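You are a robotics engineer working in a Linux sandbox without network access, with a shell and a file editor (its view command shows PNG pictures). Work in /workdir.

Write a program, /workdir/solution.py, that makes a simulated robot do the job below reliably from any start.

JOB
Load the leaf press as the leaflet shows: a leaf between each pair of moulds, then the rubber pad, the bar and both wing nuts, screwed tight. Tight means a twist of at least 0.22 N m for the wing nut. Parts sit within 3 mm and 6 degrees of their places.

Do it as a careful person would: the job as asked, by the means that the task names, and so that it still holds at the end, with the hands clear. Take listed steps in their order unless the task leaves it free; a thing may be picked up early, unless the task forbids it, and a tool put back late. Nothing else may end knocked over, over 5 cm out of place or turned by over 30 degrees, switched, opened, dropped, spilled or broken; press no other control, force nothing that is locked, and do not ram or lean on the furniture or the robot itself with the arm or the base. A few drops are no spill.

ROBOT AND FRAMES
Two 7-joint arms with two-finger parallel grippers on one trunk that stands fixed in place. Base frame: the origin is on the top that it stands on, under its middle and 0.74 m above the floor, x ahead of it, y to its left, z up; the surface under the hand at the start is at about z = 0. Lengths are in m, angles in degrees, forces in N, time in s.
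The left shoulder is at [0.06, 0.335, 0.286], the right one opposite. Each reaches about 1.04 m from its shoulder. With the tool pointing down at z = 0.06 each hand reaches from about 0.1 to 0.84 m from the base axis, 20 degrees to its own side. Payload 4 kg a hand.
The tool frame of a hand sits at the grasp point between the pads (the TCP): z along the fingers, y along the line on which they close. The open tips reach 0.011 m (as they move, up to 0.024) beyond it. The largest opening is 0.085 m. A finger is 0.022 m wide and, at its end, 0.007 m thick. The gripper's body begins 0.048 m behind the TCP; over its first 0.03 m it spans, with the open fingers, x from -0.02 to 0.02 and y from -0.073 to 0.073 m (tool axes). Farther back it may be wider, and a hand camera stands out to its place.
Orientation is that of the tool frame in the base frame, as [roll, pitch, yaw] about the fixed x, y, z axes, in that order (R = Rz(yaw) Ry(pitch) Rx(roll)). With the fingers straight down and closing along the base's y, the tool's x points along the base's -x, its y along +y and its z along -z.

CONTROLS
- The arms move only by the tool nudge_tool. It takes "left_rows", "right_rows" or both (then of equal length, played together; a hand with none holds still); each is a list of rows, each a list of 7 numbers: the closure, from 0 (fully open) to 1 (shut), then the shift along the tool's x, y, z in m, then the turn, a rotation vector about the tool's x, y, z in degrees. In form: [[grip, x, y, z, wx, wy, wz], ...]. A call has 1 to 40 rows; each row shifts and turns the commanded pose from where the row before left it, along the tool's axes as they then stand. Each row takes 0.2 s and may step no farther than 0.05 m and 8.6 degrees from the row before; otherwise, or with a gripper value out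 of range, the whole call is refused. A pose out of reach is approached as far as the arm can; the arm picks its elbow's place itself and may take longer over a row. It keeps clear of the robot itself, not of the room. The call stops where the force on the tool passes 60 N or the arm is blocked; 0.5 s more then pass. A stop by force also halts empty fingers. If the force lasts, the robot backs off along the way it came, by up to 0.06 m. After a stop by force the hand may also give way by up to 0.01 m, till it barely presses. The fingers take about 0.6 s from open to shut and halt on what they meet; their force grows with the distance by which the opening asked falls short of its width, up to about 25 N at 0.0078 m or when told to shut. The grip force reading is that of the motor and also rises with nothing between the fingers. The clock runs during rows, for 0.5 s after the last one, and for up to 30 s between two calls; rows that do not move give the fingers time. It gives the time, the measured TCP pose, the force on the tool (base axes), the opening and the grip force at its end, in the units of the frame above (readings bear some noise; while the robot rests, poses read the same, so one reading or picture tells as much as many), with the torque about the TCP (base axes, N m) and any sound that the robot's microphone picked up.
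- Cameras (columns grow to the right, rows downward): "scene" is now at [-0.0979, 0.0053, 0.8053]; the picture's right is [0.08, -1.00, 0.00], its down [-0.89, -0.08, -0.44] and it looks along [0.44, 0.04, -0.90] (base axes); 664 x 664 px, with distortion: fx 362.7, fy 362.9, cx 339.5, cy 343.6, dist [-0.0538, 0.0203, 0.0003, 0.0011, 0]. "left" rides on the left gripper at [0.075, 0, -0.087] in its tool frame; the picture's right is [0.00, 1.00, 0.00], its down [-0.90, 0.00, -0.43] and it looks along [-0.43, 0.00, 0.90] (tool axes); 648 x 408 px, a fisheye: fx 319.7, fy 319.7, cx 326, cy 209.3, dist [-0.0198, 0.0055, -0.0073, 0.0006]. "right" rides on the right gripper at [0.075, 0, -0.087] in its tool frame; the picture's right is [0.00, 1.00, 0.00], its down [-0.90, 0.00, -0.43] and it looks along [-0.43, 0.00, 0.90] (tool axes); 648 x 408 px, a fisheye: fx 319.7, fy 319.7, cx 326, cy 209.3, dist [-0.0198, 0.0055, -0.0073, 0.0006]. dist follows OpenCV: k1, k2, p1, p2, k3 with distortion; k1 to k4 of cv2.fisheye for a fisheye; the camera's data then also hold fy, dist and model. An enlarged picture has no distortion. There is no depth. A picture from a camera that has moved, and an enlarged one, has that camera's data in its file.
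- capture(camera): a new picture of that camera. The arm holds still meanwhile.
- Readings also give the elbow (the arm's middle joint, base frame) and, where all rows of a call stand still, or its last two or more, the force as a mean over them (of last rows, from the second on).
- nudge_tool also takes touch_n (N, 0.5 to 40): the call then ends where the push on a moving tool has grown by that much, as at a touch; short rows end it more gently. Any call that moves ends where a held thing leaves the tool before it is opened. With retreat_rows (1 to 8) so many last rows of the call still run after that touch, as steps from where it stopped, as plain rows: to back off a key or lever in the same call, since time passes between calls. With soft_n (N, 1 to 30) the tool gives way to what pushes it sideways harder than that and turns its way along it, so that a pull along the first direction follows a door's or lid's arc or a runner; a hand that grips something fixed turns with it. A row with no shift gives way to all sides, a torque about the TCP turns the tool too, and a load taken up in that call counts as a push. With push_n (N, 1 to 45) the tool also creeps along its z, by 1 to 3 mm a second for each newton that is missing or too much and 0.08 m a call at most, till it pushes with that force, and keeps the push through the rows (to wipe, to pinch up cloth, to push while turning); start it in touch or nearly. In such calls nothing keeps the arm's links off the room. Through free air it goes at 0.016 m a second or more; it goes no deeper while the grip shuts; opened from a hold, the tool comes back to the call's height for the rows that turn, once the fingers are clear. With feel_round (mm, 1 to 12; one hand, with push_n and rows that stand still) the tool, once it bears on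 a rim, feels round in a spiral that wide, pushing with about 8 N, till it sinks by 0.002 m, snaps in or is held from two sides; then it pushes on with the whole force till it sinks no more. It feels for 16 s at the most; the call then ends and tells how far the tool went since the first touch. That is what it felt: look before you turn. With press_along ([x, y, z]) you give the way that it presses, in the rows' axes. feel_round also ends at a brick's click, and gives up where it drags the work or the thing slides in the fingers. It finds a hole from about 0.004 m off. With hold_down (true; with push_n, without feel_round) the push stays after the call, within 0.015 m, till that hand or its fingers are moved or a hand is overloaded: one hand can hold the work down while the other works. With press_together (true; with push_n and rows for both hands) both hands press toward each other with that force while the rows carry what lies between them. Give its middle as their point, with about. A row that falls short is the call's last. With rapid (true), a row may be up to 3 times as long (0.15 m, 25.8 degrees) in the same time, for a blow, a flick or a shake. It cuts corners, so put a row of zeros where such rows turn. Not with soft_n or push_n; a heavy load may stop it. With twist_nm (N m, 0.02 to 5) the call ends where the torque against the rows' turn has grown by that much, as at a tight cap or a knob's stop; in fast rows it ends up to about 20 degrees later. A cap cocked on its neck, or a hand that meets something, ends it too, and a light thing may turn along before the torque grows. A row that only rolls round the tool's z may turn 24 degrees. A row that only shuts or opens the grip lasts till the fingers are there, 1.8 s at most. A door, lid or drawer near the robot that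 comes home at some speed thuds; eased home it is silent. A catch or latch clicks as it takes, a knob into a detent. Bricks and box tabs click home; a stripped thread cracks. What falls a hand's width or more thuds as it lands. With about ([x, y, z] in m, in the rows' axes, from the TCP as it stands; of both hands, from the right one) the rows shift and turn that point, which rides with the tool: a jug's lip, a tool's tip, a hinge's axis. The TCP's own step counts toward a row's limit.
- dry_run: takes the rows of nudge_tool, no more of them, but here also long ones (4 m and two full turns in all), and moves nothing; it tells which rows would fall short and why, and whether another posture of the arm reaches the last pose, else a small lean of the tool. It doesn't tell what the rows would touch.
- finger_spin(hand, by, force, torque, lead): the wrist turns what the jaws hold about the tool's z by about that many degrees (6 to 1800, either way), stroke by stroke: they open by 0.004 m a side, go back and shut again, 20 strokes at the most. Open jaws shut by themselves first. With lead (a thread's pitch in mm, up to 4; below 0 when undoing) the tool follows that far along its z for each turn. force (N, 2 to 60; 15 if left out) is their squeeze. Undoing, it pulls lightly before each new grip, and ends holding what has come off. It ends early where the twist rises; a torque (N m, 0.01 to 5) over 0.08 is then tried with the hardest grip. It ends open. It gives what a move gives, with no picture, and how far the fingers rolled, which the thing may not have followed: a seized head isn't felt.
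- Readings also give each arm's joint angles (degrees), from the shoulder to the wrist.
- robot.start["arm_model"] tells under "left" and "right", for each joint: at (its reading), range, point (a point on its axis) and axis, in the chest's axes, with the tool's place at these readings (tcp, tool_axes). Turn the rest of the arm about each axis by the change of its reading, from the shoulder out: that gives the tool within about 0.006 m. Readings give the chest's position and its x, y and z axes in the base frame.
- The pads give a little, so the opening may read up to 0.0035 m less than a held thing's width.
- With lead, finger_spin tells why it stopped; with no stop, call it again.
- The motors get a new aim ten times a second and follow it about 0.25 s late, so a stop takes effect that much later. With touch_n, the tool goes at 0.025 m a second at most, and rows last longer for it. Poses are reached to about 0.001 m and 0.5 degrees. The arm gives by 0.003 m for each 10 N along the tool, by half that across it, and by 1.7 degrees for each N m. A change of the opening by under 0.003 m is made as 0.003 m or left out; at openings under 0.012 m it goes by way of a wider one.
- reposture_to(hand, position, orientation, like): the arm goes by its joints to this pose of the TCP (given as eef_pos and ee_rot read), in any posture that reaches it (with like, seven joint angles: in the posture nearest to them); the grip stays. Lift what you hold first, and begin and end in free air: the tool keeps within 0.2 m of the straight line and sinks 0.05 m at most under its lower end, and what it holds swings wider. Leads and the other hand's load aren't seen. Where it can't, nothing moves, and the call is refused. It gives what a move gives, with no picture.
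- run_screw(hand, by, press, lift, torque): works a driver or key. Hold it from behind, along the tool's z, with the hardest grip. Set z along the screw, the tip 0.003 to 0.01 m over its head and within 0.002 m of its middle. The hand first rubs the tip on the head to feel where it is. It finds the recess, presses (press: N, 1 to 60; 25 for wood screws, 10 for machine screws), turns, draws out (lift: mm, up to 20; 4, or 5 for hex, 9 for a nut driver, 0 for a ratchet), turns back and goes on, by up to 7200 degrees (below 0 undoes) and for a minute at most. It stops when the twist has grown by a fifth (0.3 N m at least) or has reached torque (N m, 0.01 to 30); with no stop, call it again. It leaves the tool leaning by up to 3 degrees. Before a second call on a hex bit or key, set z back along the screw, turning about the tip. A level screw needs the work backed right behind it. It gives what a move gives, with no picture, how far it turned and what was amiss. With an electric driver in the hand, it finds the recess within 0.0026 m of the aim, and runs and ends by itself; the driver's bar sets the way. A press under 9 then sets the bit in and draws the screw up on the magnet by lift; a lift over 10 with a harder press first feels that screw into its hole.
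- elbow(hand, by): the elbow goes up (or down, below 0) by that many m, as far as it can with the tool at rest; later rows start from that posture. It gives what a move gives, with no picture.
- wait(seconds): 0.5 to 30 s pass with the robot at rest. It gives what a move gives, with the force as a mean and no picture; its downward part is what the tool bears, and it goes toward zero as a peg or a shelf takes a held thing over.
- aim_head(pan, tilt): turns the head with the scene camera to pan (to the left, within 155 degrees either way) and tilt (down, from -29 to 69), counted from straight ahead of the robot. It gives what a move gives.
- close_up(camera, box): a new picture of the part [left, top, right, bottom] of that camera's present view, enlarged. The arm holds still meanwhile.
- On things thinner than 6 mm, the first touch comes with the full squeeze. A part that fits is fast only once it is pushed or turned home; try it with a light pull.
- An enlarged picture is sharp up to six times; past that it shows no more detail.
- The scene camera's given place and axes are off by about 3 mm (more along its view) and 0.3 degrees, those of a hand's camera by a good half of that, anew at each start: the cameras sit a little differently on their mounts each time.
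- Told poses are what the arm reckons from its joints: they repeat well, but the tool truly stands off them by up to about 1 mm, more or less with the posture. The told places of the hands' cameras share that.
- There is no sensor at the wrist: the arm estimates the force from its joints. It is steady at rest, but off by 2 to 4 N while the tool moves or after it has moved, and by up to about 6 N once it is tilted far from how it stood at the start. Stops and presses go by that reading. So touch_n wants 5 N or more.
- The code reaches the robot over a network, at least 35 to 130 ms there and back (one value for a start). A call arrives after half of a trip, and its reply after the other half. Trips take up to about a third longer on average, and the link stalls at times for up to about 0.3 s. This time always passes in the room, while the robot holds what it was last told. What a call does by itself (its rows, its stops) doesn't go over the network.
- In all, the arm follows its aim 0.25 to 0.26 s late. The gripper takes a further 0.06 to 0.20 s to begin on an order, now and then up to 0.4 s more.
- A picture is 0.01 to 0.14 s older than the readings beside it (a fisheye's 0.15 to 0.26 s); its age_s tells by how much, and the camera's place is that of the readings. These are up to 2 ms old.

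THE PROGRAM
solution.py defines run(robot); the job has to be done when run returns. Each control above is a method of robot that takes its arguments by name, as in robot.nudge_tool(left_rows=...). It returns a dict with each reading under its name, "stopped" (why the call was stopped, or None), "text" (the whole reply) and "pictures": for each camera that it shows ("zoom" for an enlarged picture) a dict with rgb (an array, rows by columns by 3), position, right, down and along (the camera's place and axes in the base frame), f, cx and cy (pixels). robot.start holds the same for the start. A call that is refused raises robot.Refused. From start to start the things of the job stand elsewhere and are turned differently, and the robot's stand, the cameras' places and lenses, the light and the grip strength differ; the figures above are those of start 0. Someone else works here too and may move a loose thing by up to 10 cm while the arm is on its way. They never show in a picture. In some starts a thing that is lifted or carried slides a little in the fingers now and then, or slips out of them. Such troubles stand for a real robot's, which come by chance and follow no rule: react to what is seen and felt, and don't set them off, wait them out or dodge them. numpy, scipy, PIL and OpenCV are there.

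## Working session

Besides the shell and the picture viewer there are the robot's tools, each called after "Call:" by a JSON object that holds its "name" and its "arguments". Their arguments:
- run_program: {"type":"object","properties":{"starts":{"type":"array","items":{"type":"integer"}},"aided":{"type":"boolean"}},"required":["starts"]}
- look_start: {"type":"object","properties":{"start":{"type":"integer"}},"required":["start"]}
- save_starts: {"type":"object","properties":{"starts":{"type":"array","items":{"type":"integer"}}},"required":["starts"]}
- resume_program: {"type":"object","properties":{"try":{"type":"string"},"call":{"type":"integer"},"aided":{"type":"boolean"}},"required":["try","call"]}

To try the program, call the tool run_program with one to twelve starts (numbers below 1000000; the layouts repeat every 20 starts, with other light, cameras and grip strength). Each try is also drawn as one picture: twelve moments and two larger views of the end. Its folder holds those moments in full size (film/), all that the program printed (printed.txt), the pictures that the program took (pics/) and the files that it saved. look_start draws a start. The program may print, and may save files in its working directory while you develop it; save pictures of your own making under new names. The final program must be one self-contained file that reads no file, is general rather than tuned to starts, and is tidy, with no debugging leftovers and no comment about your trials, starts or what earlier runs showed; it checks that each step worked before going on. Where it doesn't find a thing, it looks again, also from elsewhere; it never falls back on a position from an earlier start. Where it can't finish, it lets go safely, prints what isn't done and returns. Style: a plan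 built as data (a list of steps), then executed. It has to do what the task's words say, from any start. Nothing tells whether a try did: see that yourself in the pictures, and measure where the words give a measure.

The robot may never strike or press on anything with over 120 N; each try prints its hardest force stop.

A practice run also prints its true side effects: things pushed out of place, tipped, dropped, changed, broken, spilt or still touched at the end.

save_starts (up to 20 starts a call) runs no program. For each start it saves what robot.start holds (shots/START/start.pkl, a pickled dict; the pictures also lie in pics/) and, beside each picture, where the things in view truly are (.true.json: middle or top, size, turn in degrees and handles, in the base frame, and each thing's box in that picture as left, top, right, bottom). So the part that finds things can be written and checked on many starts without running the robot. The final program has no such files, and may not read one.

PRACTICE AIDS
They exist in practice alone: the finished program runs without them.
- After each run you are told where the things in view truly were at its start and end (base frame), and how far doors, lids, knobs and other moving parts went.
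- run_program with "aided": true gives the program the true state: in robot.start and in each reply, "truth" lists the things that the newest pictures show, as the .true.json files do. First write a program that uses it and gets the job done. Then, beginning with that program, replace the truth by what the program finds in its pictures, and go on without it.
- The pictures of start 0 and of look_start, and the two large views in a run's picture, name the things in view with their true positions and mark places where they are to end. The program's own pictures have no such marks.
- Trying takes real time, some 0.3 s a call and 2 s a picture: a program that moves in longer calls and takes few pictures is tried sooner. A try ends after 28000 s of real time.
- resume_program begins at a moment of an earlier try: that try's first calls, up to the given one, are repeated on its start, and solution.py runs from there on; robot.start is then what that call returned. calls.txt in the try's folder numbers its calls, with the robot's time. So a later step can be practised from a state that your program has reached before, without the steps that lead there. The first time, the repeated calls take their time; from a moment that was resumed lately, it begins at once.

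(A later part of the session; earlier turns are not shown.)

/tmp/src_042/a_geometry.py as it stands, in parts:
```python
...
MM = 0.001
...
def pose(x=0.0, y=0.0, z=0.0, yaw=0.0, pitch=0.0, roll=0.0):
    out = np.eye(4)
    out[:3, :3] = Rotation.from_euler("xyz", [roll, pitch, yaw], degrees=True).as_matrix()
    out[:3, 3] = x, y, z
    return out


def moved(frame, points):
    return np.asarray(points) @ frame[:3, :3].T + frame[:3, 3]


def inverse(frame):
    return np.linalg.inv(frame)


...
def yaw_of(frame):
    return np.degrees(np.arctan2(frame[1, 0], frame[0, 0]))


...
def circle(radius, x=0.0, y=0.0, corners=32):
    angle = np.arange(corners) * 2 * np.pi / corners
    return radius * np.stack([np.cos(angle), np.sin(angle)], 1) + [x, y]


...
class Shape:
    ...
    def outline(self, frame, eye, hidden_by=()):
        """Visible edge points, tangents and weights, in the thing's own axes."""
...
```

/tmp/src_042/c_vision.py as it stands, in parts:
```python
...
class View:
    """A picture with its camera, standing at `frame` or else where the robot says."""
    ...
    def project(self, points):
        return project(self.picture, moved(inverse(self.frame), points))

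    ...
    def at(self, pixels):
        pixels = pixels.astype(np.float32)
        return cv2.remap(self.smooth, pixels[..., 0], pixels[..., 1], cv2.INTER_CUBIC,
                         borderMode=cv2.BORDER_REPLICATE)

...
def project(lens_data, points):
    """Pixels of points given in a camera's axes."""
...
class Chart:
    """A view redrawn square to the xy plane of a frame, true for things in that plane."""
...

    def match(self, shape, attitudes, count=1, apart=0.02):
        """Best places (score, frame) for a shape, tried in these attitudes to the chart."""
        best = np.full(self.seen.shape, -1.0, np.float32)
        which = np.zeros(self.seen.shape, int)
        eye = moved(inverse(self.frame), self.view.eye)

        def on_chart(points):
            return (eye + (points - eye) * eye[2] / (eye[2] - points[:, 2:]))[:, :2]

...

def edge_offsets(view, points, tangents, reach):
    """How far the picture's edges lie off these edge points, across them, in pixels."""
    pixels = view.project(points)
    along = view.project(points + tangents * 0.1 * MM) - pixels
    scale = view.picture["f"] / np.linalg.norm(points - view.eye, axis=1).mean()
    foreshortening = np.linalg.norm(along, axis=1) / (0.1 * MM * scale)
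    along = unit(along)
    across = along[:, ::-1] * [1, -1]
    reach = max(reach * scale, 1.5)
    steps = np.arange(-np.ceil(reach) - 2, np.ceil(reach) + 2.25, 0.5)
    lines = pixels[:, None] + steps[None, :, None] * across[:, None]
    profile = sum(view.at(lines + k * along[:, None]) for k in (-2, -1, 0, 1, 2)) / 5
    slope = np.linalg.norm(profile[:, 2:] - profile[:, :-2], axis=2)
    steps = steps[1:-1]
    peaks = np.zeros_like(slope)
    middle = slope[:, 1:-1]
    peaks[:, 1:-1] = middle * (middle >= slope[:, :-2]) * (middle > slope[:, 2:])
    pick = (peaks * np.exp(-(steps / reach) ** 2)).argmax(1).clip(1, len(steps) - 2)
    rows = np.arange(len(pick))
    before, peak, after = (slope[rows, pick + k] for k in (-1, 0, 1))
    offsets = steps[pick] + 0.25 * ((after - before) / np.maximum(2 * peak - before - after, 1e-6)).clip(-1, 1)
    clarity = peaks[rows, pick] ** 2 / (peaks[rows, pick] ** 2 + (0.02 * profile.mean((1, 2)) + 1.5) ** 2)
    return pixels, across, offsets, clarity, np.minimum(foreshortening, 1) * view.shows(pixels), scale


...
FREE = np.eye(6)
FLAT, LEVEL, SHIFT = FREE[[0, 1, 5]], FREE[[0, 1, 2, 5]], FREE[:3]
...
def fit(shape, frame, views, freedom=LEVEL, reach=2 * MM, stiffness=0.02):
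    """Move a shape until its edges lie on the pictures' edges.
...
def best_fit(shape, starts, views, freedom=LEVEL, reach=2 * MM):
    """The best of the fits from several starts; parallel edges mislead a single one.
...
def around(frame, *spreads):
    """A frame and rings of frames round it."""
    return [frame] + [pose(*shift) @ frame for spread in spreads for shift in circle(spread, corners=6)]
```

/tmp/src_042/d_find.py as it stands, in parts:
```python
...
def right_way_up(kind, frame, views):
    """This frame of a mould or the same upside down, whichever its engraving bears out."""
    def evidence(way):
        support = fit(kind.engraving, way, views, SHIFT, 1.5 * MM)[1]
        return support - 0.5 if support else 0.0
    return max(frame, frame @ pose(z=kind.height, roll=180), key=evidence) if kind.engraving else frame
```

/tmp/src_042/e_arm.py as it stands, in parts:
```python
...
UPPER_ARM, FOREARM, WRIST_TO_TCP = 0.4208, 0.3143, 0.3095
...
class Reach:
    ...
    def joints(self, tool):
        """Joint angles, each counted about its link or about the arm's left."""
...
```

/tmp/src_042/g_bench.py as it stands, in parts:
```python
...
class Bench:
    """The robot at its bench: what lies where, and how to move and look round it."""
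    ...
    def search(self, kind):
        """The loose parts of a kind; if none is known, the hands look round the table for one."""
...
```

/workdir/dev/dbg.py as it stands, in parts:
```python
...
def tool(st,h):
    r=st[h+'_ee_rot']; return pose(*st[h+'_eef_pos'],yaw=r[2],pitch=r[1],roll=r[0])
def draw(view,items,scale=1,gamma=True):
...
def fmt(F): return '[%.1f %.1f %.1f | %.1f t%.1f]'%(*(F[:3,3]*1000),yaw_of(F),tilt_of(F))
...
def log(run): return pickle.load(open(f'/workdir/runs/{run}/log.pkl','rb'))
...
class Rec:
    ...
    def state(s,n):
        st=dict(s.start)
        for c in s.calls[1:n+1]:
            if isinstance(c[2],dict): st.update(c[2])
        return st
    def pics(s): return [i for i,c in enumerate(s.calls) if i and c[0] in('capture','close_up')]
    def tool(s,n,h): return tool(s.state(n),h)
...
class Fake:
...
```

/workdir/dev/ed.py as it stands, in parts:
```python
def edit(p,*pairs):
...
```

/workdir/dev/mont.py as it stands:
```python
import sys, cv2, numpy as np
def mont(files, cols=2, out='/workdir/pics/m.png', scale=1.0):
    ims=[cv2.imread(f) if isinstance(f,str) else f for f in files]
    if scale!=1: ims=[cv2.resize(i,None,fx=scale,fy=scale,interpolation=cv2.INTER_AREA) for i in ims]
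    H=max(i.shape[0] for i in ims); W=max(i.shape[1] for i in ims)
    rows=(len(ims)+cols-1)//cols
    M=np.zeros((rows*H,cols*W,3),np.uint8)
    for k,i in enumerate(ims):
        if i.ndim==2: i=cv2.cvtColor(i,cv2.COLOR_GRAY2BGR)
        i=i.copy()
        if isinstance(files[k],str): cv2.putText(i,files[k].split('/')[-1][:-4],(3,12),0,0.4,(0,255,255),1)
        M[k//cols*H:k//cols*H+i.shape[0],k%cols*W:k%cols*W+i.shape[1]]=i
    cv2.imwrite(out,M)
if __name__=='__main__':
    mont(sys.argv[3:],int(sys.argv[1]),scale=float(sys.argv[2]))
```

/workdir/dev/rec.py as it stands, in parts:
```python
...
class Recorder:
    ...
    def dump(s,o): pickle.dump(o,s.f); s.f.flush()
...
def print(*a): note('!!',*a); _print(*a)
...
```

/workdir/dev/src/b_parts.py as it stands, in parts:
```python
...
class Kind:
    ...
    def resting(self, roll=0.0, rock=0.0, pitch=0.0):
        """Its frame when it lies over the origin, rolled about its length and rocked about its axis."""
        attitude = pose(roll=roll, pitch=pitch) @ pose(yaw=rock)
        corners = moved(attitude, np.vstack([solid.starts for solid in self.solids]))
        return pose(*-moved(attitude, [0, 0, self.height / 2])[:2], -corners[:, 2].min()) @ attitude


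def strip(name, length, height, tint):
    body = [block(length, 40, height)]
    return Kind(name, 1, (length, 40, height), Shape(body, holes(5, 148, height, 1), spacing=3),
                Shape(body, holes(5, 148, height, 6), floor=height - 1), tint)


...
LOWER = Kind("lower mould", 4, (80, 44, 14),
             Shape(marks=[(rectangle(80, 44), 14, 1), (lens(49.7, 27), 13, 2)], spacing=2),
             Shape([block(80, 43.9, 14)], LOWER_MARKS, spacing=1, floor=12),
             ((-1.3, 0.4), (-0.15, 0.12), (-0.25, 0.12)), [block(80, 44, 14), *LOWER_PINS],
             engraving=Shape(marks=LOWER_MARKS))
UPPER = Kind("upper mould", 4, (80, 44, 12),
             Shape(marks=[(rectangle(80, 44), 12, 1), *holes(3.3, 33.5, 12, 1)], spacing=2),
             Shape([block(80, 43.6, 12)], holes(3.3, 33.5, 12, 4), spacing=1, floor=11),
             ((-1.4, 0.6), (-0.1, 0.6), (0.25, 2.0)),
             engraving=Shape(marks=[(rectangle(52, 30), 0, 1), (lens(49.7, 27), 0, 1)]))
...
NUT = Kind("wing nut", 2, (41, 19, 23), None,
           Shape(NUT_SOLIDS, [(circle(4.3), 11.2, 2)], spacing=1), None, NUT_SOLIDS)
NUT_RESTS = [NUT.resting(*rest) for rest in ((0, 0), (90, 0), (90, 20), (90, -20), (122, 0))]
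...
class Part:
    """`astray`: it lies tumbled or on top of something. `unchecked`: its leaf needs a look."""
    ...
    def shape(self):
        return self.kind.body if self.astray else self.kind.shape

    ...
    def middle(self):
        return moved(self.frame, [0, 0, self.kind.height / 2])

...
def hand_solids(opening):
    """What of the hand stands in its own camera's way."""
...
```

View /workdir/pics/m.png

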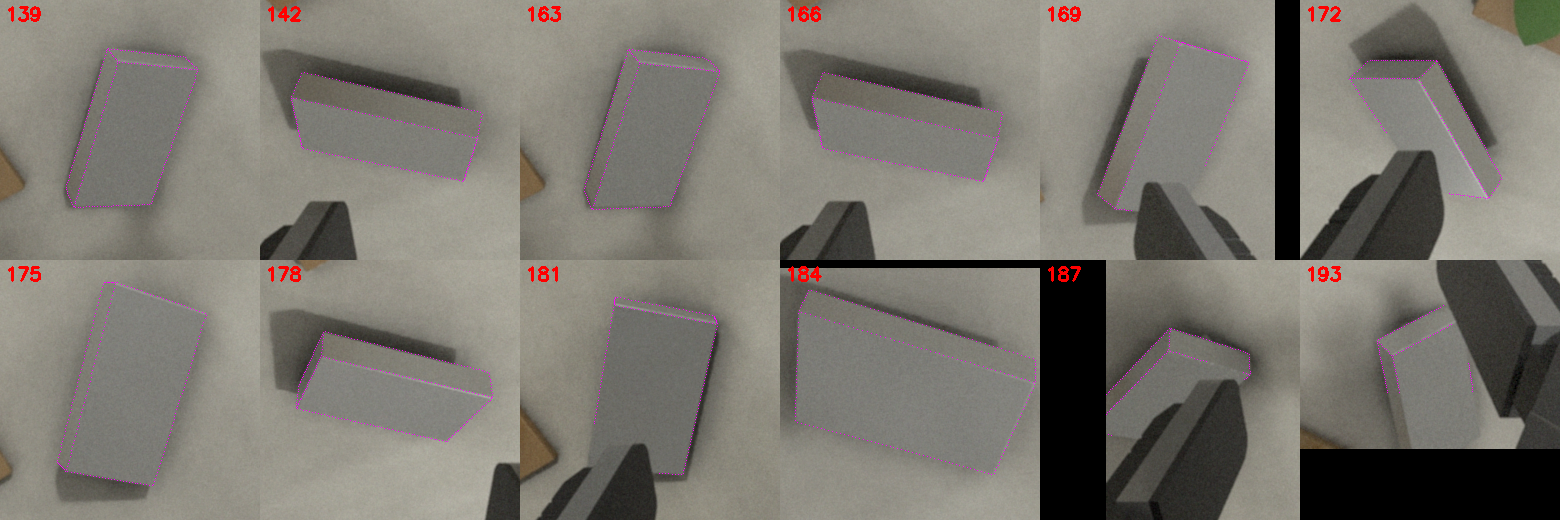

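```bash
cd /workdir && cat > /tmp/a.py <<'P'
exec(open('/workdir/dev/dbg.py').read())
R=Rec('042_start78'); kind=LOWER
for pair,spot in (((139,142),(0.3539,0.2065)),((175,178),(0.409,0.302))):
    views=[R.view(p) for p in pair]; spot=np.array([*spot,0.02])
    rests=[*(kind.resting(roll) for roll in (0, 20, 45, 90)), *(kind.resting(pitch=pitch) for pitch in (20, 90))]
    attitudes = [pose(yaw=yaw, z=-Part(kind, rest).middle[2]) @ rest for rest in rests for yaw in range(0, 360, 10)]
    for (i,view), height in itertools.product(enumerate(views), np.arange(0.01, 0.06, 0.015)):
        chart = Chart(view, pose(*spot[:2], height), 0.07 + kind.length / 2, kind.length / 40)
        for sc, frame in chart.match(kind.body, attitudes, 4, kind.width / 2):
            if np.hypot(*(Part(kind,frame).middle[:2]-[0.388,0.273]))>0.04: continue
            a, s1 = fit(kind.body, frame, [view], FREE, kind.length / 16)
            b, s2 = fit(kind.body, a, views, FREE, kind.length / 16)
            c, s3 = fit(kind.body, b, views, FREE, 1.5 * MM)
            print(i,height,'%.2f'%sc,fmt(frame),fmt(a),'%.2f'%s1,fmt(c),'%.2f'%s3, fmt(right_way_up(kind,c,views)),'%.1f'%(Part(kind,right_way_up(kind,c,views)).floor/MM))
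    print()
R=Rec('042_start76'); ims=[]
for pair in ((249,252),(276,279)):
    views=[R.view(p) for p in pair]
    for F in (pose(0.3622,-0.3187,0.0028,yaw=2.4) if pair[0]==249 else pose(0.361,-0.3291,0.003,yaw=29.4),):
        G,s=fit(UPPER.body,F,views,FREE,1.5*MM); print(fmt(G),s)
        H=pose(*F[:2,3],yaw=yaw_of(F))
        H,s=best_fit(UPPER.shape,around(H,3*MM),views,FLAT); print(fmt(H),s)
        print([fit(UPPER.shape,H,[v],FLAT)[1] for v in views], fit(UPPER.body,H,views,FLAT)[1], fit(UPPER.shape,G,views,FREE)[1],fmt(fit(UPPER.shape,G,views,FREE)[0]))
        for v in views:
            px=v.project(moved(F,[0,0,0.007])).astype(int); im=draw(v,[(UPPER.body,G)]); ims.append(cv2.copyMakeBorder(im,170,170,170,170,cv2.BORDER_CONSTANT)[px[1]:px[1]+340,px[0]:px[0]+340])
mont(ims,4,scale=1)
P
python3 /tmp/a.py
```

```text
0 0.025 0.48 [383.9 270.5 18.0 | 50.0 t0.0] [384.1 267.7 21.6 | 48.7 t6.3] 0.42 [385.9 267.2 21.2 | 45.8 t5.6] 0.41 [385.3 268.4 35.1 | 45.8 t174.4] 11.9
0 0.04 0.47 [385.7 266.0 33.4 | -140.0 t20.0] [386.4 269.2 29.4 | -139.1 t21.5] 0.47 [386.4 270.1 28.1 | -137.4 t19.9] 0.37 [383.9 266.0 41.3 | -137.4 t160.1] 8.7
0 0.05500000000000001 0.49 [379.7 254.0 48.4 | -140.0 t20.0] [381.5 263.8 34.9 | -139.7 t23.7] 0.48 [380.6 264.1 33.5 | -138.8 t21.4] 0.30 [378.3 259.5 46.5 | -138.8 t158.6] 13.7
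1 0.01 0.55 [396.1 280.0 3.4 | 50.0 t20.0] [391.5 287.4 -4.4 | 43.7 t32.8] 0.71 [391.5 284.4 -1.4 | 44.3 t32.4] 0.53 [396.7 279.0 10.4 | 44.3 t147.6] -13.5
1 0.01 0.41 [427.7 261.3 5.1 | -130.0 t45.0] [429.3 257.4 11.9 | -134.5 t46.0] 0.51 [429.2 257.5 11.7 | -134.6 t46.0] 0.38 [422.2 264.8 21.4 | -134.6 t134.0] -5.3
1 0.01 0.40 [380.1 264.0 3.4 | 50.0 t20.0] [375.4 271.7 -4.4 | 45.2 t32.8] 0.61 [377.3 270.6 -1.7 | 43.8 t32.4] 0.46 [382.3 265.0 10.1 | 43.8 t147.6] -14.5
1 0.025 0.57 [402.1 270.0 18.4 | 50.0 t20.0] [395.6 284.9 2.8 | 36.6 t35.4] 0.64 [393.7 285.7 -0.2 | 42.4 t32.9] 0.49 [398.3 279.6 11.6 | 42.4 t147.1] -14.5
1 0.04 0.47 [409.9 254.5 33.0 | 50.0 t0.0] [408.2 255.3 30.7 | 48.8 t6.2] 0.47 [408.4 254.9 31.1 | 49.0 t6.6] 0.36 [409.8 255.7 45.0 | 49.0 t173.4] 19.3
1 0.05500000000000001 0.41 [411.7 243.0 48.4 | -130.0 t20.0] [409.1 247.6 42.4 | -132.8 t17.8] 0.30 [408.7 247.8 41.8 | -132.6 t19.8] 0.30 [405.8 251.5 55.0 | -132.6 t160.2] 31.5

0 0.025 0.41 [392.8 273.5 18.4 | -140.0 t20.0] [390.1 272.8 21.5 | -139.3 t21.6] 0.47 [390.0 272.6 18.2 | -138.4 t19.8] 0.35 [386.5 269.5 31.4 | -138.4 t160.2] -1.5
0 0.04 0.42 [385.2 266.5 33.4 | 40.0 t20.0] [386.7 266.8 33.2 | 41.5 t23.4] 0.33 [386.8 267.5 30.5 | 42.4 t22.5] 0.30 [389.1 272.3 43.5 | 42.4 t157.5] 10.2
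0 0.05500000000000001 0.45 [378.8 261.5 48.4 | -140.0 t20.0] [380.2 261.6 45.7 | -139.8 t20.0] 0.24 [381.2 262.5 46.4 | -139.8 t20.7] 0.20 [376.4 261.1 59.5 | -139.8 t159.3] 27.2
1 0.01 0.57 [393.2 277.5 3.4 | 50.0 t20.0] [388.9 279.5 1.6 | 46.2 t33.1] 0.63 [389.0 279.0 0.7 | 44.1 t28.7] 0.44 [393.7 274.2 12.9 | 44.1 t151.3] -10.0
1 0.01 0.40 [430.8 264.8 5.1 | -130.0 t45.0] [434.3 262.4 13.4 | -128.0 t49.0] 0.27 [434.3 261.5 15.4 | -130.7 t54.3] 0.34 [426.6 269.9 23.6 | -130.7 t125.7] -8.7
1 0.01 0.38 [409.2 293.5 3.4 | 50.0 t20.0] [406.7 296.5 0.9 | 44.6 t29.9] 0.44 [406.6 296.4 0.4 | 44.8 t28.9] 0.32 [411.5 291.8 12.7 | 44.8 t151.1] -11.1
1 0.025 0.55 [407.2 279.5 18.4 | 50.0 t20.0] [397.4 284.9 2.1 | 45.7 t25.5] 0.56 [396.5 286.1 -0.1 | 44.6 t26.4] 0.47 [401.0 281.8 12.4 | 44.6 t153.6] -10.4
1 0.025 0.41 [389.8 261.9 18.4 | 60.0 t20.0] [387.0 264.6 10.5 | 53.5 t16.5] 0.49 [388.7 268.1 7.9 | 49.2 t8.9] 0.45 [389.8 270.0 21.8 | 49.2 t171.1] -5.4
1 0.04 0.48 [419.0 270.0 33.0 | 50.0 t0.0] [416.6 270.7 30.5 | 49.5 t7.5] 0.39 [415.9 271.0 29.3 | 48.2 t6.0] 0.34 [417.0 272.0 43.3 | 48.2 t174.0] 17.6
1 0.05500000000000001 0.47 [424.8 266.5 48.4 | -130.0 t20.0] [418.0 269.0 37.1 | -127.4 t21.0] 0.39 [417.5 269.4 36.0 | -127.4 t21.2] 0.29 [415.6 274.1 49.1 | -127.4 t158.8] 21.3

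[360.3 -317.1 0.6 | 3.3 t1.9] 0.9305164038295257
[359.9 -316.1 0.0 | 3.1 t0.0] 0.8198835883558446
[np.float64(0.858089161872832), np.float64(0.8801709720269671)] 0.8515106506801401 0.8590479601476697 [360.3 -317.2 0.9 | 3.4 t1.4]
[361.0 -329.1 2.9 | 29.3 t2.0] 0.6828926797111574
[359.0 -328.1 0.0 | 30.2 t0.0] 0.8308051623770919
[np.float64(0.8688704214793331), np.float64(0.9355369268406721)] 0.8020639598633144 0.728619385987735 [360.4 -328.7 2.3 | 29.4 t1.2]
```

View /workdir/pics/m.png

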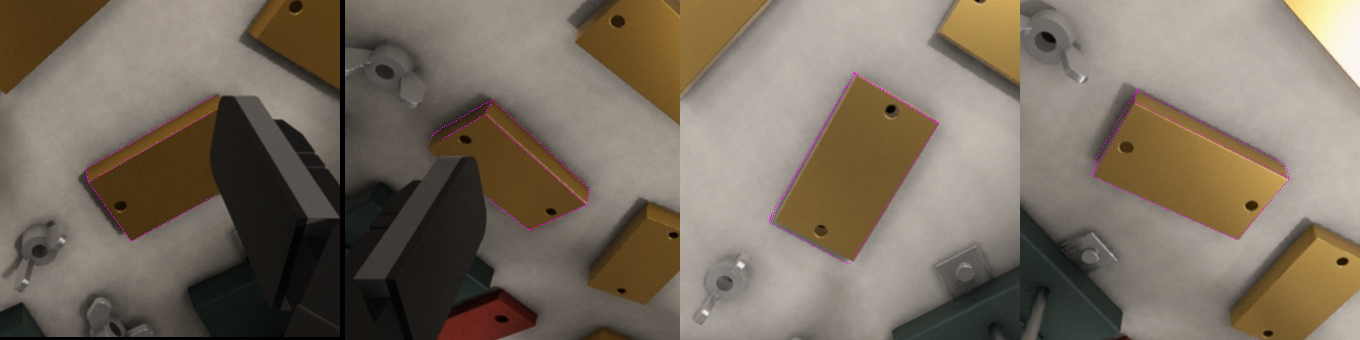

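```bash
cd /workdir && cat > /tmp/a.py <<'P'
exec(open('/workdir/dev/dbg.py').read())
import re,os
sets=[]
for d in sorted(glob.glob('runs/04[12]_*')+glob.glob('runs/036_*')+glob.glob('runs/024_*')):
    run=d.split('/')[-1]; R=Rec(run); L=open(d+'/log.txt').read()
    m=re.search(r'press \[(\S+) (\S+)',L)
    if not m: continue
    wall=float(m[2])/1000+0.62
    E=[(c[2]['left_elbow'][1],i,c[2]['left_joint angles']) for i,c in enumerate(R.calls) if i and isinstance(c[2],dict) and 'left_elbow' in c[2]]
    y,i,j=max(E); J=np.array([e[2] for e in E])
    step=[l[4:40] for l in L.split('\n') if l[:3].strip().isdigit() and int(l[:3])<=i and l[4]!=' '][-1]
    print(run,'gap %.0f'%((wall-y)*1000),i,j[:5],step,'| unwind',L.count('unwinding'),'blocked',L.count('blocked'))
    kind=None; seen=set()
    for l in L.split('\n'):
        if '!!' in l:
            for k,w in (('LOWER','lower mould'),('UPPER','upper mould'),('NUT','nut')):
                if w in l.split(':')[0]: kind=k
        if 'hunted' in l:
            n=int(l.split()[0])
            if n in seen: sets[-1]['old'].append(l[12:]); continue
            seen.add(n); P=[p for p in R.pics() if p<=n][-2:]; vs=[R.view(p) for p in P]
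            sets.append(dict(run=run,n=n,kind=kind,views=[(v.picture,v.frame,v.tool,R.state(p)[R.calls[p][1]['camera']+'_opening']) for v,p in zip(vs,P)],old=[l[12:]]))
    if run=='042_start78':
        for P in ((139,142),(163,166),(169,172),(175,178),(181,184),(187,190),(193,196),(199,202)):
            vs=[R.view(p) for p in P]
            if P[1] not in seen: sets.append(dict(run=run,n=P[1],kind='LOWER',views=[(v.picture,v.frame,v.tool,R.state(p)[R.calls[p][1]['camera']+'_opening']) for v,p in zip(vs,P)],old=[]))
pickle.dump(sets,open('dev/hunts.pkl','wb')); print(len(sets))
P
python3 /tmp/a.py; nproc
```

```text
024_start40 gap 220 62 [-26.5, 28.7, -19.4, 133.5, 26.2] seat lower mould 2 | unwind 0 blocked 0
024_start41 gap 177 109 [-6.9, 38.8, -2.5, 131.3, -7.4] seat lower mould 4 | unwind 0 blocked 0
024_start42 gap 249 37 [-27.4, 34.8, 6.3, 133.6, -46.8] seat lower mould 1 | unwind 0 blocked 0
024_start43 gap 199 258 [-5.4, 15.4, -7.2, 83.4, 2.0] !! lay leaf 1: the leaf does not sta | unwind 0 blocked 0
024_start44 gap 208 159 [-0.1, 15.1, -0.1, 83.2, 0.0] seat lower mould 4 | unwind 0 blocked 0
024_start45 gap 233 58 [-22.1, 29.0, -18.3, 132.2, 23.8] seat lower mould 2 | unwind 0 blocked 0
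024_start46 gap 103 69 [-30.4, 30.2, -39.4, 131.7, 14.5] seat lower mould 3 | unwind 0 blocked 0
024_start47 gap 234 65 [-5.6, 37.3, 7.1, 121.3, -12.6] seat lower mould 1 | unwind 0 blocked 0
024_start48 gap 257 59 [-13.1, 33.5, 5.5, 132.6, -12.9] seat lower mould 2 | unwind 0 blocked 0
024_start49 gap 242 47 [-20.4, 27.3, -22.7, 126.7, 21.2] seat lower mould 2 | unwind 0 blocked 0
036_start50 gap 245 218 [-14.0, 38.5, -5.6, 110.0, 6.6] lay leaf 4 | unwind 0 blocked 0
036_start51 gap 272 155 [-17.2, 16.7, -23.5, 82.6, 6.5] lay leaf 2 | unwind 0 blocked 0
036_start52 gap 131 81 [-38.0, 43.8, -6.5, 133.6, -11.0] seat lower mould 3 | unwind 0 blocked 0
036_start53 gap 191 787 [-9.0, 16.0, -12.5, 82.7, 3.8] put on the right wing nut | unwind 0 blocked 0
036_start54 gap 251 738 [-27.0, 17.8, -13.5, 102.2, -6.6] put on the rubber pad | unwind 0 blocked 0
036_start55 gap 253 80 [-27.1, 33.7, 7.1, 131.9, -10.5] seat lower mould 3 | unwind 0 blocked 0
036_start56 gap 178 213 [-15.5, 16.1, -20.9, 83.2, 5.8] put on upper mould 1 | unwind 0 blocked 0
036_start58 gap 184 840 [-12.4, 16.2, -16.8, 82.7, 4.6] tighten the right wing nut | unwind 0 blocked 0
036_start59 gap 189 589 [-9.7, 16.1, -12.8, 82.9, 3.2] put on the right wing nut | unwind 0 blocked 0
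036_start60 gap 235 56 [-20.9, 29.6, -11.8, 134.1, 18.5] seat lower mould 2 | unwind 0 blocked 0
041_start61 gap 187 115 [-5.0, 38.8, 0.4, 131.3, -10.5] seat lower mould 4 | unwind 0 blocked 0
041_start62 gap 272 35 [-20.9, 35.4, 15.2, 133.8, -54.9] seat lower mould 1 | unwind 0 blocked 0
041_start63 gap 160 225 [-23.0, 17.4, -31.6, 83.1, 9.1] put on upper mould 1 | unwind 0 blocked 0
041_start64 gap 190 507 [-10.2, 15.7, -13.1, 83.4, 3.4] put on the right wing nut | unwind 0 blocked 0
041_start65 gap 280 49 [-6.7, 33.7, 1.1, 133.8, -1.4] seat lower mould 1 | unwind 0 blocked 0
041_start66 gap 109 66 [-29.5, 29.1, -38.8, 132.9, 13.4] seat lower mould 3 | unwind 0 blocked 0
041_start67 gap 238 476 [-10.4, 15.8, -14.2, 83.2, 4.0] put on the right wing nut | unwind 0 blocked 0
041_start68 gap 256 52 [-13.0, 33.3, 5.7, 132.7, -13.3] seat lower mould 2 | unwind 0 blocked 0
041_start69 gap 218 49 [-26.7, 29.0, -31.2, 126.3, 29.0] seat lower mould 2 | unwind 0 blocked 0
041_start70 gap 252 64 [-17.1, 27.3, -11.7, 134.7, 16.5] !! seat lower mould 2: the lower mou | unwind 0 blocked 0
042_start71 gap 317 116 [-0.1, 14.9, 0.3, 83.7, -0.2] !! look over the bench: the press co | unwind 0 blocked 0
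042_start72 gap 179 85 [-26.8, 43.1, 7.9, 134.1, -24.0] seat lower mould 3 | unwind 0 blocked 0
042_start73 gap 166 96 [-8.7, 41.9, -3.8, 138.0, -16.8] seat lower mould 4 | unwind 0 blocked 0
042_start74 gap 227 59 [-21.8, 30.8, -29.8, 137.0, 9.2] seat lower mould 2 | unwind 0 blocked 0
042_start75 gap 251 83 [-27.1, 33.8, 7.0, 131.5, -10.2] seat lower mould 3 | unwind 0 blocked 0
042_start76 gap 180 215 [-14.5, 16.0, -19.4, 83.2, 5.1] put on upper mould 1 | unwind 0 blocked 0
042_start77 gap 217 56 [-22.6, 34.6, 5.8, 135.1, -43.4] seat lower mould 2 | unwind 0 blocked 0
042_start78 gap 61 612 [-34.7, 38.8, -31.9, 112.2, 0.0] !! seat lower mould 4: the left hand | unwind 1 blocked 1
042_start79 gap 186 526 [-11.5, 15.8, -15.0, 83.3, 3.9] put on the right wing nut | unwind 0 blocked 0
042_start80 gap 236 50 [-20.6, 29.7, -11.6, 134.1, 18.8] seat lower mould 2 | unwind 0 blocked 0
39
2
```

```bash
cd /workdir && cat > /tmp/a.py <<'P'
exec(open('/workdir/dev/dbg.py').read())
for run,ns in (('042_start78',(610,612,613,618)),('041_start66',(58,59,60,61,62,63,64,66,69)),('036_start52',(78,81)),('041_start63',(222,225))):
    R=Rec(run); b=Bench(Fake(R.start)); a=b.arms[0]
    for n in ns:
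        c=R.calls[n]; st=R.state(n); T=tool(st,'left'); j=a.reach.joints(T)
        el=a.reach.shoulder+moved(pose(yaw=j[0],pitch=j[1]),[0,0,UPPER_ARM])
        s=''
        if c[0]=='nudge_tool' and 'left_rows' in c[1]:
            G=tool(R.state(n-1),'left')
            for r in c[1]['left_rows']:
                D=pose(*r[1:4]); D[:3,:3]=Rotation.from_rotvec(r[4:],degrees=True).as_matrix(); G=G@D
            s='rows %d goal %s'%(len(c[1]['left_rows']),np.round(a.reach.joints(G)))
        print(run,n,c[0][:5],np.round(j),np.round(st['left_joint angles']),'model y %.0f real %.0f'%(el[1]*1000,st['left_elbow'][1]*1000),s)
P
python3 /tmp/a.py
```

```text
042_start78 610 nudge [-23.  50.   0.  94.  15.  74.  13.] [27. 50.  6. 94. 12. 73. 17.] model y 203 real 190 rows 4 goal [-23.  50.   0.  94.  15.  74.  13.]
042_start78 612 nudge [ 12.  34.   0. 113. -20.  57. 141.] [-35.  39. -32. 112.   0.  54. 119.] model y 381 real 484 rows 22 goal [ 17.  39.   0. 116. -26.  51. 158.]
042_start78 613 nudge [ 13.  27.   0. 109. -18.  68. 137.] [-37.  32. -35. 108.  -3.  65. 119.] model y 372 real 468 rows 5 goal [ 12.  27.   0. 110. -18.  67. 137.]
042_start78 618 nudge [-23.  50.   0.  95.  15.  73.  13.] [22. 50. -3. 94. 17. 74. 11.] model y 202 real 216 rows 20 goal [-23.  50.   0.  94.  15.  74.  13.]
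041_start66 58 close [-64.  57.   0.  59.   5.  76.  24.] [ 57.  58. -17.  58.  19.  77.  16.] model y 14 real 35 
041_start66 59 nudge [-64.  59.   0.  62.   5.  70.  24.] [ 57.  60. -17.  61.  20.  72.  15.] model y 8 real 30 rows 7 goal [-64.  59.   0.  61.   5.  70.  24.]
041_start66 60 nudge [-64.  59.   0.  62.   5.  70.  23.] [ 57.  60. -17.  61.  20.  72.  15.] model y 7 real 30 rows 1 goal [-64.  59.   0.  61.   5.  70.  24.]
041_start66 61 nudge [-64.  60.   0.  61.   6.  70.  24.] [ 57.  61. -16.  60.  20.  72.  15.] model y 4 real 26 rows 7 goal [-64.  60.   0.  62.   5.  69.  23.]
041_start66 62 nudge [-64.  60.   0.  61.   5.  70.  24.] [ 57.  61. -17.  61.  20.  72.  15.] model y 4 real 26 rows 2 goal [-64.  60.   0.  61.   6.  70.  24.]
041_start66 63 nudge [-64.  55.   0.  59.   5.  76.  24.] [ 57.  57. -17.  58.  19.  78.  16.] model y 19 real 40 rows 5 goal [-64.  55.   0.  59.   5.  77.  24.]
041_start66 64 wait [-64.  55.   0.  59.   5.  76.  24.] [ 57.  57. -17.  58.  19.  78.  16.] model y 19 real 40 
041_start66 66 nudge [ -0.  23.   0. 134. -25.  28. 127.] [-30.  29. -39. 133.  13.  26.  87.] model y 329 real 435 rows 28 goal [ -0.  23.   0. 134. -25.  29. 128.]
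041_start66 69 nudge [ -0.  30.   0. 135. -33.  22. 136.] [-24.  34. -32. 134.  18.  19.  84.] model y 329 real 431 rows 3 goal [ -0.  30.   0. 135. -33.  22. 137.]
036_start52 78 nudge [ 33.  43.   0. 134. -18.  37.  -1.] [-38.  44.  -6. 134. -11.  36.  -9.] model y 487 real 513 rows 7 goal [ 33.  43.   0. 134. -18.  37.  -2.]
036_start52 81 nudge [ 33.  43.   0. 134. -18.  37.  -1.] [-38.  44.  -6. 134. -11.  36.  -9.] model y 487 real 513 rows 2 goal [ 33.  43.   0. 134. -18.  37.  -1.]
041_start63 222 wait [-58.  39.   0.  87.  -0.  53. 123.] [ 26.  56. -62.  86.  51.  70.  85.] model y 105 real 187 
041_start63 225 wait [-0. 15.  0. 84.  0. 81. -0.] [-23.  17. -32.  83.   9.  82.  -9.] model y 330 real 384 
```

```bash
cd /workdir && cat > /tmp/e.py <<'P'
exec(open('/workdir/dev/ed.py').read())
edit('c_vision.py',(("    def match(self, shape, attitudes, count=1, apart=0.02):","def edge_offsets"),'''    def scores(self, shape, attitude):
        """How well a shape in this attitude to the chart suits each cell."""
        eye = moved(inverse(self.frame), self.view.eye)

        def on_chart(points):
            return (eye + (points - eye) * eye[2] / (eye[2] - points[:, 2:]))[:, :2]

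        points, tangents, weights = shape.outline(attitude, eye)
        spots = on_chart(moved(attitude, points))
        along = on_chart(moved(attitude, points + tangents * MM)) - spots
        weights = weights * np.linalg.norm(along, axis=1)
        angle = 2 * np.arctan2(along[:, 1], along[:, 0])
        cells = np.round(spots / self.step).astype(int)
        reach = np.abs(cells).max(0)
        kernel = np.zeros((*(2 * reach + 1), 2), np.float32)
        np.add.at(kernel, tuple((cells + reach).T),
                  -np.c_[np.cos(angle), np.sin(angle)] * (weights / weights.sum())[:, None])
        return sum(cv2.filter2D(self.edges[..., k], -1, kernel[..., k], borderType=cv2.BORDER_CONSTANT) for k in (0, 1))

    def match(self, shape, attitudes, count=1, apart=0.02, others=()):
        """Best places (score, frame) for a shape, here and in other views' charts of the same plane."""
        scores = np.array([np.mean([chart.scores(shape, attitude) for chart in (self, *others)], 0)
                           for attitude in attitudes])
        best, which = scores.max(0), scores.argmax(0)
        found = []
        for _ in range(count):
            cell = np.unravel_index(best.argmax(), best.shape)
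            found.append((float(best[cell]), self.frame @ pose(*self.grid[cell]) @ attitudes[which[cell]]))
            cv2.circle(best, (int(cell[1]), int(cell[0])), int(apart / self.step), -1.0, -1)
        return found


'''))
P
python3 /tmp/e.py; cat > dev/t_hunt.py <<'P'
exec(open('/workdir/dev/dbg.py').read())
S=pickle.load(open('/workdir/dev/hunts.pkl','rb'))
def load(s):
    views=[View(p,f,[(T,x) for x in hand_solids(o)]) for p,f,T,o in s['views']]
    return globals()[s['kind']],views,moved(views[0].frame,[0,0,0.24])
P
cat > /tmp/a.py <<'P'
exec(open('/workdir/dev/t_hunt.py').read())
for i,s in enumerate(S): print(i,s['run'][-7:],s['n'],s['kind'],np.round(load(s)[2]*1000),' '.join(s['old']))
def joint(kind,views,spot):
    rests = NUT_RESTS if kind is NUT else [*(kind.resting(roll) for roll in (0, 20, 45, 90)), *(kind.resting(pitch=pitch) for pitch in (20, 90))]
    attitudes = [pose(yaw=yaw, z=-Part(kind, rest).middle[2]) @ rest for rest in rests for yaw in range(0, 360, 10)]
    C=[]
    for height in np.arange(0.006,0.06,0.004):
        a,b=[Chart(view, pose(*spot[:2], height), 0.07 + kind.length / 2, kind.length / 40) for view in views]
        C+=a.match(kind.body,attitudes,3,kind.width/2,[b])
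    return sorted(C,key=lambda h:-h[0])
for s in S:
    if s['run']=='042_start78' and s['n'] in (142,178):
        kind,views,spot=load(s); t=time.time(); C=joint(kind,views,spot); print(time.time()-t)
        for sc,f in C[:10]:
            g,_=fit(kind.body,f,views,FREE,kind.length/16); g,su=fit(kind.body,g,views,FREE,1.5*MM)
            h,s2=fit(kind.body,f,views,FREE,2.5*MM)
            print('%.2f'%sc,fmt(f),fmt(g),'%.2f'%su,fmt(h),'%.2f'%s2)
P
python3 /tmp/a.py | cut -c1-230
```

```text
0 start53 61 LOWER [384. 136.  20.]  [385.5 137.6 0.5 | -18.1 t5.4] floor -3.8 0.63
1 start58 892 NUT [ 337. -221.   21.]  [338.3 -224.0 67.1 | 49.8 t0.4] floor 67.0 0.82
2 start58 923 NUT [ 340. -223.   20.]  [338.5 -223.9 67.0 | 49.8 t0.5] floor 66.9 0.84
3 start58 954 NUT [ 339. -223.   20.]  [338.3 -223.8 66.7 | 49.7 t0.8] floor 66.6 0.82
4 start58 985 NUT [ 338. -225.   20.]  [338.4 -223.9 66.8 | 49.7 t0.6] floor 66.7 0.81
5 start58 1017 NUT [ 338. -224.   21.] d [338.3 -224.0 66.7 | 49.8 t0.6] floor 66.6 0.82
6 start58 1048 NUT [ 338. -223.   21.] d [338.4 -224.0 66.8 | 49.8 t0.7] floor 66.7 0.84
7 start59 130 LOWER [367. 196.  21.]  [371.4 197.7 4.9 | -4.0 t7.8] floor 1.0 0.69
8 start59 629 NUT [ 504. -354.   20.]  [505.6 -345.7 14.5 | 174.2 t121.1] floor 0.5 0.89
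9 start62 541 NUT [ 371. -295.   21.]  [355.3 -288.0 15.5 | -69.0 t121.3] floor 1.5 0.77
10 start63 309 UPPER [ 227. -408.   19.]  [224.0 -320.6 -1.5 | 9.0 t1.2] floor -2.1 0.94  [225.9 -401.8 -1.0 | 92.3 t1.7] floor -1.7 0.88
11 start63 466 NUT [ 434. -343.   20.]  [452.9 -293.4 9.4 | 12.7 t90.7] floor -0.3 0.88
12 start64 549 NUT [ 505. -302.   20.]  [525.9 -322.0 0.5 | 160.4 t0.3] floor 0.5 0.82
13 start65 266 UPPER [ 380. -307.   20.]  [314.0 -207.4 1.7 | 177.7 t2.9] floor -0.2 0.87  [379.0 -308.4 0.3 | 15.3 t0.8] floor -0.1 0.68
14 start69 547 NUT [ 563. -276.   20.]  [561.6 -298.1 0.7 | 172.0 t0.5] floor 0.6 0.79  [582.3 -213.0 0.6 | 8.2 t1.1] floor 0.4 0.78
15 start74 518 NUT [ 521. -216.   20.]  [518.5 -291.9 8.3 | -73.7 t89.4] floor -1.3 0.88  [532.8 -206.2 13.8 | 91.6 t121.6] floor -0.3 0.79
16 start74 653 NUT [ 508. -295.   21.]  [514.6 -290.3 -0.1 | 102.5 t0.5] floor -0.2 0.87
17 start76 252 UPPER [ 381. -429.   20.]  [362.2 -318.7 2.8 | -177.6 t2.4] floor 1.1 0.84  [380.7 -429.1 -1.5 | -166.9 t3.1] floor -3.9 0.75
18 start76 279 UPPER [ 359. -329.   19.]  [380.0 -429.4 0.9 | 14.2 t0.2] floor 0.8 0.89  [361.0 -329.1 3.0 | 29.4 t2.0] floor 1.4 0.68
19 start76 302 UPPER [ 361. -331.   20.]  [380.2 -429.5 0.9 | 14.2 t0.4] floor 0.6 0.86  [360.7 -329.3 2.8 | 29.5 t1.8] floor 1.4 0.66
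20 start76 329 UPPER [ 360. -330.   21.]  [380.0 -429.4 1.0 | 14.1 t0.4] floor 0.7 0.87  [360.6 -329.1 3.1 | 29.9 t1.8] floor 1.7 0.65
21 start76 356 UPPER [ 360. -329.   20.]  [380.1 -429.6 1.4 | 14.3 t0.5] floor 1.0 0.86  [361.0 -330.0 4.3 | 29.6 t3.2] floor 1.9 0.75
22 start76 393 UPPER [ 360. -330.   20.]  [379.9 -429.4 0.7 | 14.2 t0.3] floor 0.5 0.87  [360.9 -328.8 4.0 | 30.1 t3.0] floor 1.7 0.76
23 start76 416 UPPER [ 360. -329.   20.]  [379.9 -429.6 1.5 | 14.2 t0.7] floor 0.9 0.81  [361.5 -329.5 2.9 | 30.3 t1.2] floor 2.0 0.65
24 start78 106 LOWER [497. -35.  21.]  [504.6 -49.0 32.8 | -179.1 t175.5] floor 10.4 0.70  [592.0 -17.2 29.8 | 83.2 t87.7] floor 0.9 0.62  [558.3 -42.4 60.8 | 80.5 t138.1] floor 30.2 0.61
25 start78 190 LOWER [251. 210.  21.]  [248.5 144.8 0.3 | 29.0 t1.1] floor -0.5 0.83
26 start78 347 LOWER [305. 115.  20.]  [219.6 46.7 57.1 | -85.0 t131.4] floor 31.4 0.61
27 start78 402 LOWER [305. 115.  20.]  [219.2 46.7 56.3 | -85.1 t131.6] floor 30.4 0.62
28 start78 600 LOWER [415. 306.  20.]  [385.2 275.4 20.8 | -135.7 t159.4] floor -0.8 0.65
29 start78 675 LOWER [305. 113.  21.]  [219.5 47.6 56.9 | -85.1 t131.4] floor 30.9 0.62
30 start78 681 LOWER [415. 114.  20.]  [343.8 15.5 40.8 | 1.0 t136.7] floor 12.4 0.60
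31 start78 142 LOWER [360. 210.  21.] 
32 start78 166 LOWER [359. 211.  20.] 
33 start78 172 LOWER [470. 210.  20.] 
34 start78 178 LOWER [415. 305.  20.] 
35 start78 184 LOWER [305. 306.  19.] 
36 start78 196 LOWER [306. 116.  19.] 
37 start78 202 LOWER [415. 115.  20.] 
38 start80 322 UPPER [ 205. -333.   21.]  [208.1 -336.6 0.5 | 153.8 t0.7] floor 0.1 0.87
11.439903259277344
0.44 [388.3 272.2 7.4 | -130.0 t20.0] [388.9 271.8 8.2 | -135.6 t21.2] 0.68 [388.9 271.6 8.4 | -135.1 t21.2] 0.67
0.43 [388.3 270.2 11.4 | -130.0 t20.0] [388.9 271.8 8.2 | -135.6 t21.2] 0.68 [388.9 270.9 9.1 | -134.1 t21.1] 0.64
0.43 [392.3 264.2 19.4 | -130.0 t20.0] [391.3 264.8 16.0 | -133.7 t22.3] 0.46 [392.1 264.5 17.5 | -133.0 t21.8] 0.40
0.43 [386.5 277.7 -1.0 | 50.0 t0.0] [388.1 274.2 0.7 | 48.8 t5.7] 0.49 [387.2 276.6 0.1 | 50.4 t1.6] 0.38
0.43 [390.3 268.2 15.4 | -130.0 t20.0] [389.6 270.3 10.2 | -135.4 t21.4] 0.66 [390.5 267.7 14.6 | -131.5 t20.3] 0.36
0.42 [386.3 276.2 3.4 | -130.0 t20.0] [387.6 274.3 5.1 | -135.1 t20.3] 0.62 [386.2 276.2 3.2 | -132.6 t18.5] 0.40
0.37 [392.3 262.2 23.4 | -130.0 t20.0] [391.4 264.4 16.5 | -133.7 t22.3] 0.47 [392.1 262.6 21.6 | -130.9 t20.3] 0.29
0.36 [412.2 270.5 1.1 | -130.0 t45.0] [410.1 270.9 0.2 | -132.1 t44.3] 0.30 [411.9 270.9 0.3 | -129.7 t44.1] 0.27
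0.34 [410.2 266.5 5.1 | -130.0 t45.0] [409.6 266.9 5.2 | -135.0 t46.1] 0.43 [410.2 266.8 4.4 | -130.8 t45.3] 0.27
0.34 [258.4 150.5 -0.6 | 30.0 t20.0] [254.5 148.6 -4.4 | 30.5 t12.6] 0.48 [259.1 150.7 0.2 | 29.9 t17.4] 0.36
11.10066294670105
0.45 [391.2 271.1 11.0 | 40.0 t0.0] [389.6 270.7 5.8 | 43.0 t3.0] 0.53 [391.1 270.5 8.5 | 41.6 t3.2] 0.41
0.44 [389.2 269.1 7.0 | 40.0 t0.0] [390.0 270.3 6.6 | 43.2 t3.0] 0.53 [390.6 269.9 7.6 | 42.4 t4.1] 0.47
0.41 [387.2 273.1 3.0 | 40.0 t0.0] [387.6 272.4 2.1 | 42.3 t3.0] 0.58 [387.6 272.5 1.9 | 42.1 t3.3] 0.58
0.40 [392.8 271.3 15.4 | -140.0 t20.0] [389.3 271.9 8.1 | -135.8 t20.7] 0.64 [391.4 271.2 14.3 | -136.8 t18.3] 0.49
0.40 [379.7 279.0 -0.6 | 40.0 t20.0] [380.5 280.3 2.4 | 42.7 t28.0] 0.43 [380.5 279.7 0.5 | 40.1 t21.4] 0.32
0.37 [392.8 269.3 19.4 | -140.0 t20.0] [392.2 269.9 13.7 | -135.5 t23.3] 0.55 [391.9 270.3 16.4 | -136.4 t18.0] 0.45
0.36 [495.2 263.5 -0.6 | 0.0 t20.0] [496.3 260.2 -6.6 | -0.3 t3.7] 0.51 [496.3 261.3 -5.1 | -0.3 t8.3] 0.49
0.35 [467.6 231.1 47.4 | -90.0 t20.0] [466.8 232.3 48.5 | -89.8 t26.0] 0.50 [467.1 231.6 46.1 | -89.8 t19.3] 0.34
0.34 [467.6 229.1 51.4 | -90.0 t20.0] [466.3 228.8 49.1 | -89.7 t24.4] 0.50 [467.5 228.8 51.4 | -89.2 t25.1] 0.40
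0.34 [396.8 267.3 23.4 | -140.0 t20.0] [396.4 267.5 20.3 | -135.0 t24.6] 0.39 [396.4 267.2 21.9 | -137.8 t22.4] 0.32
```

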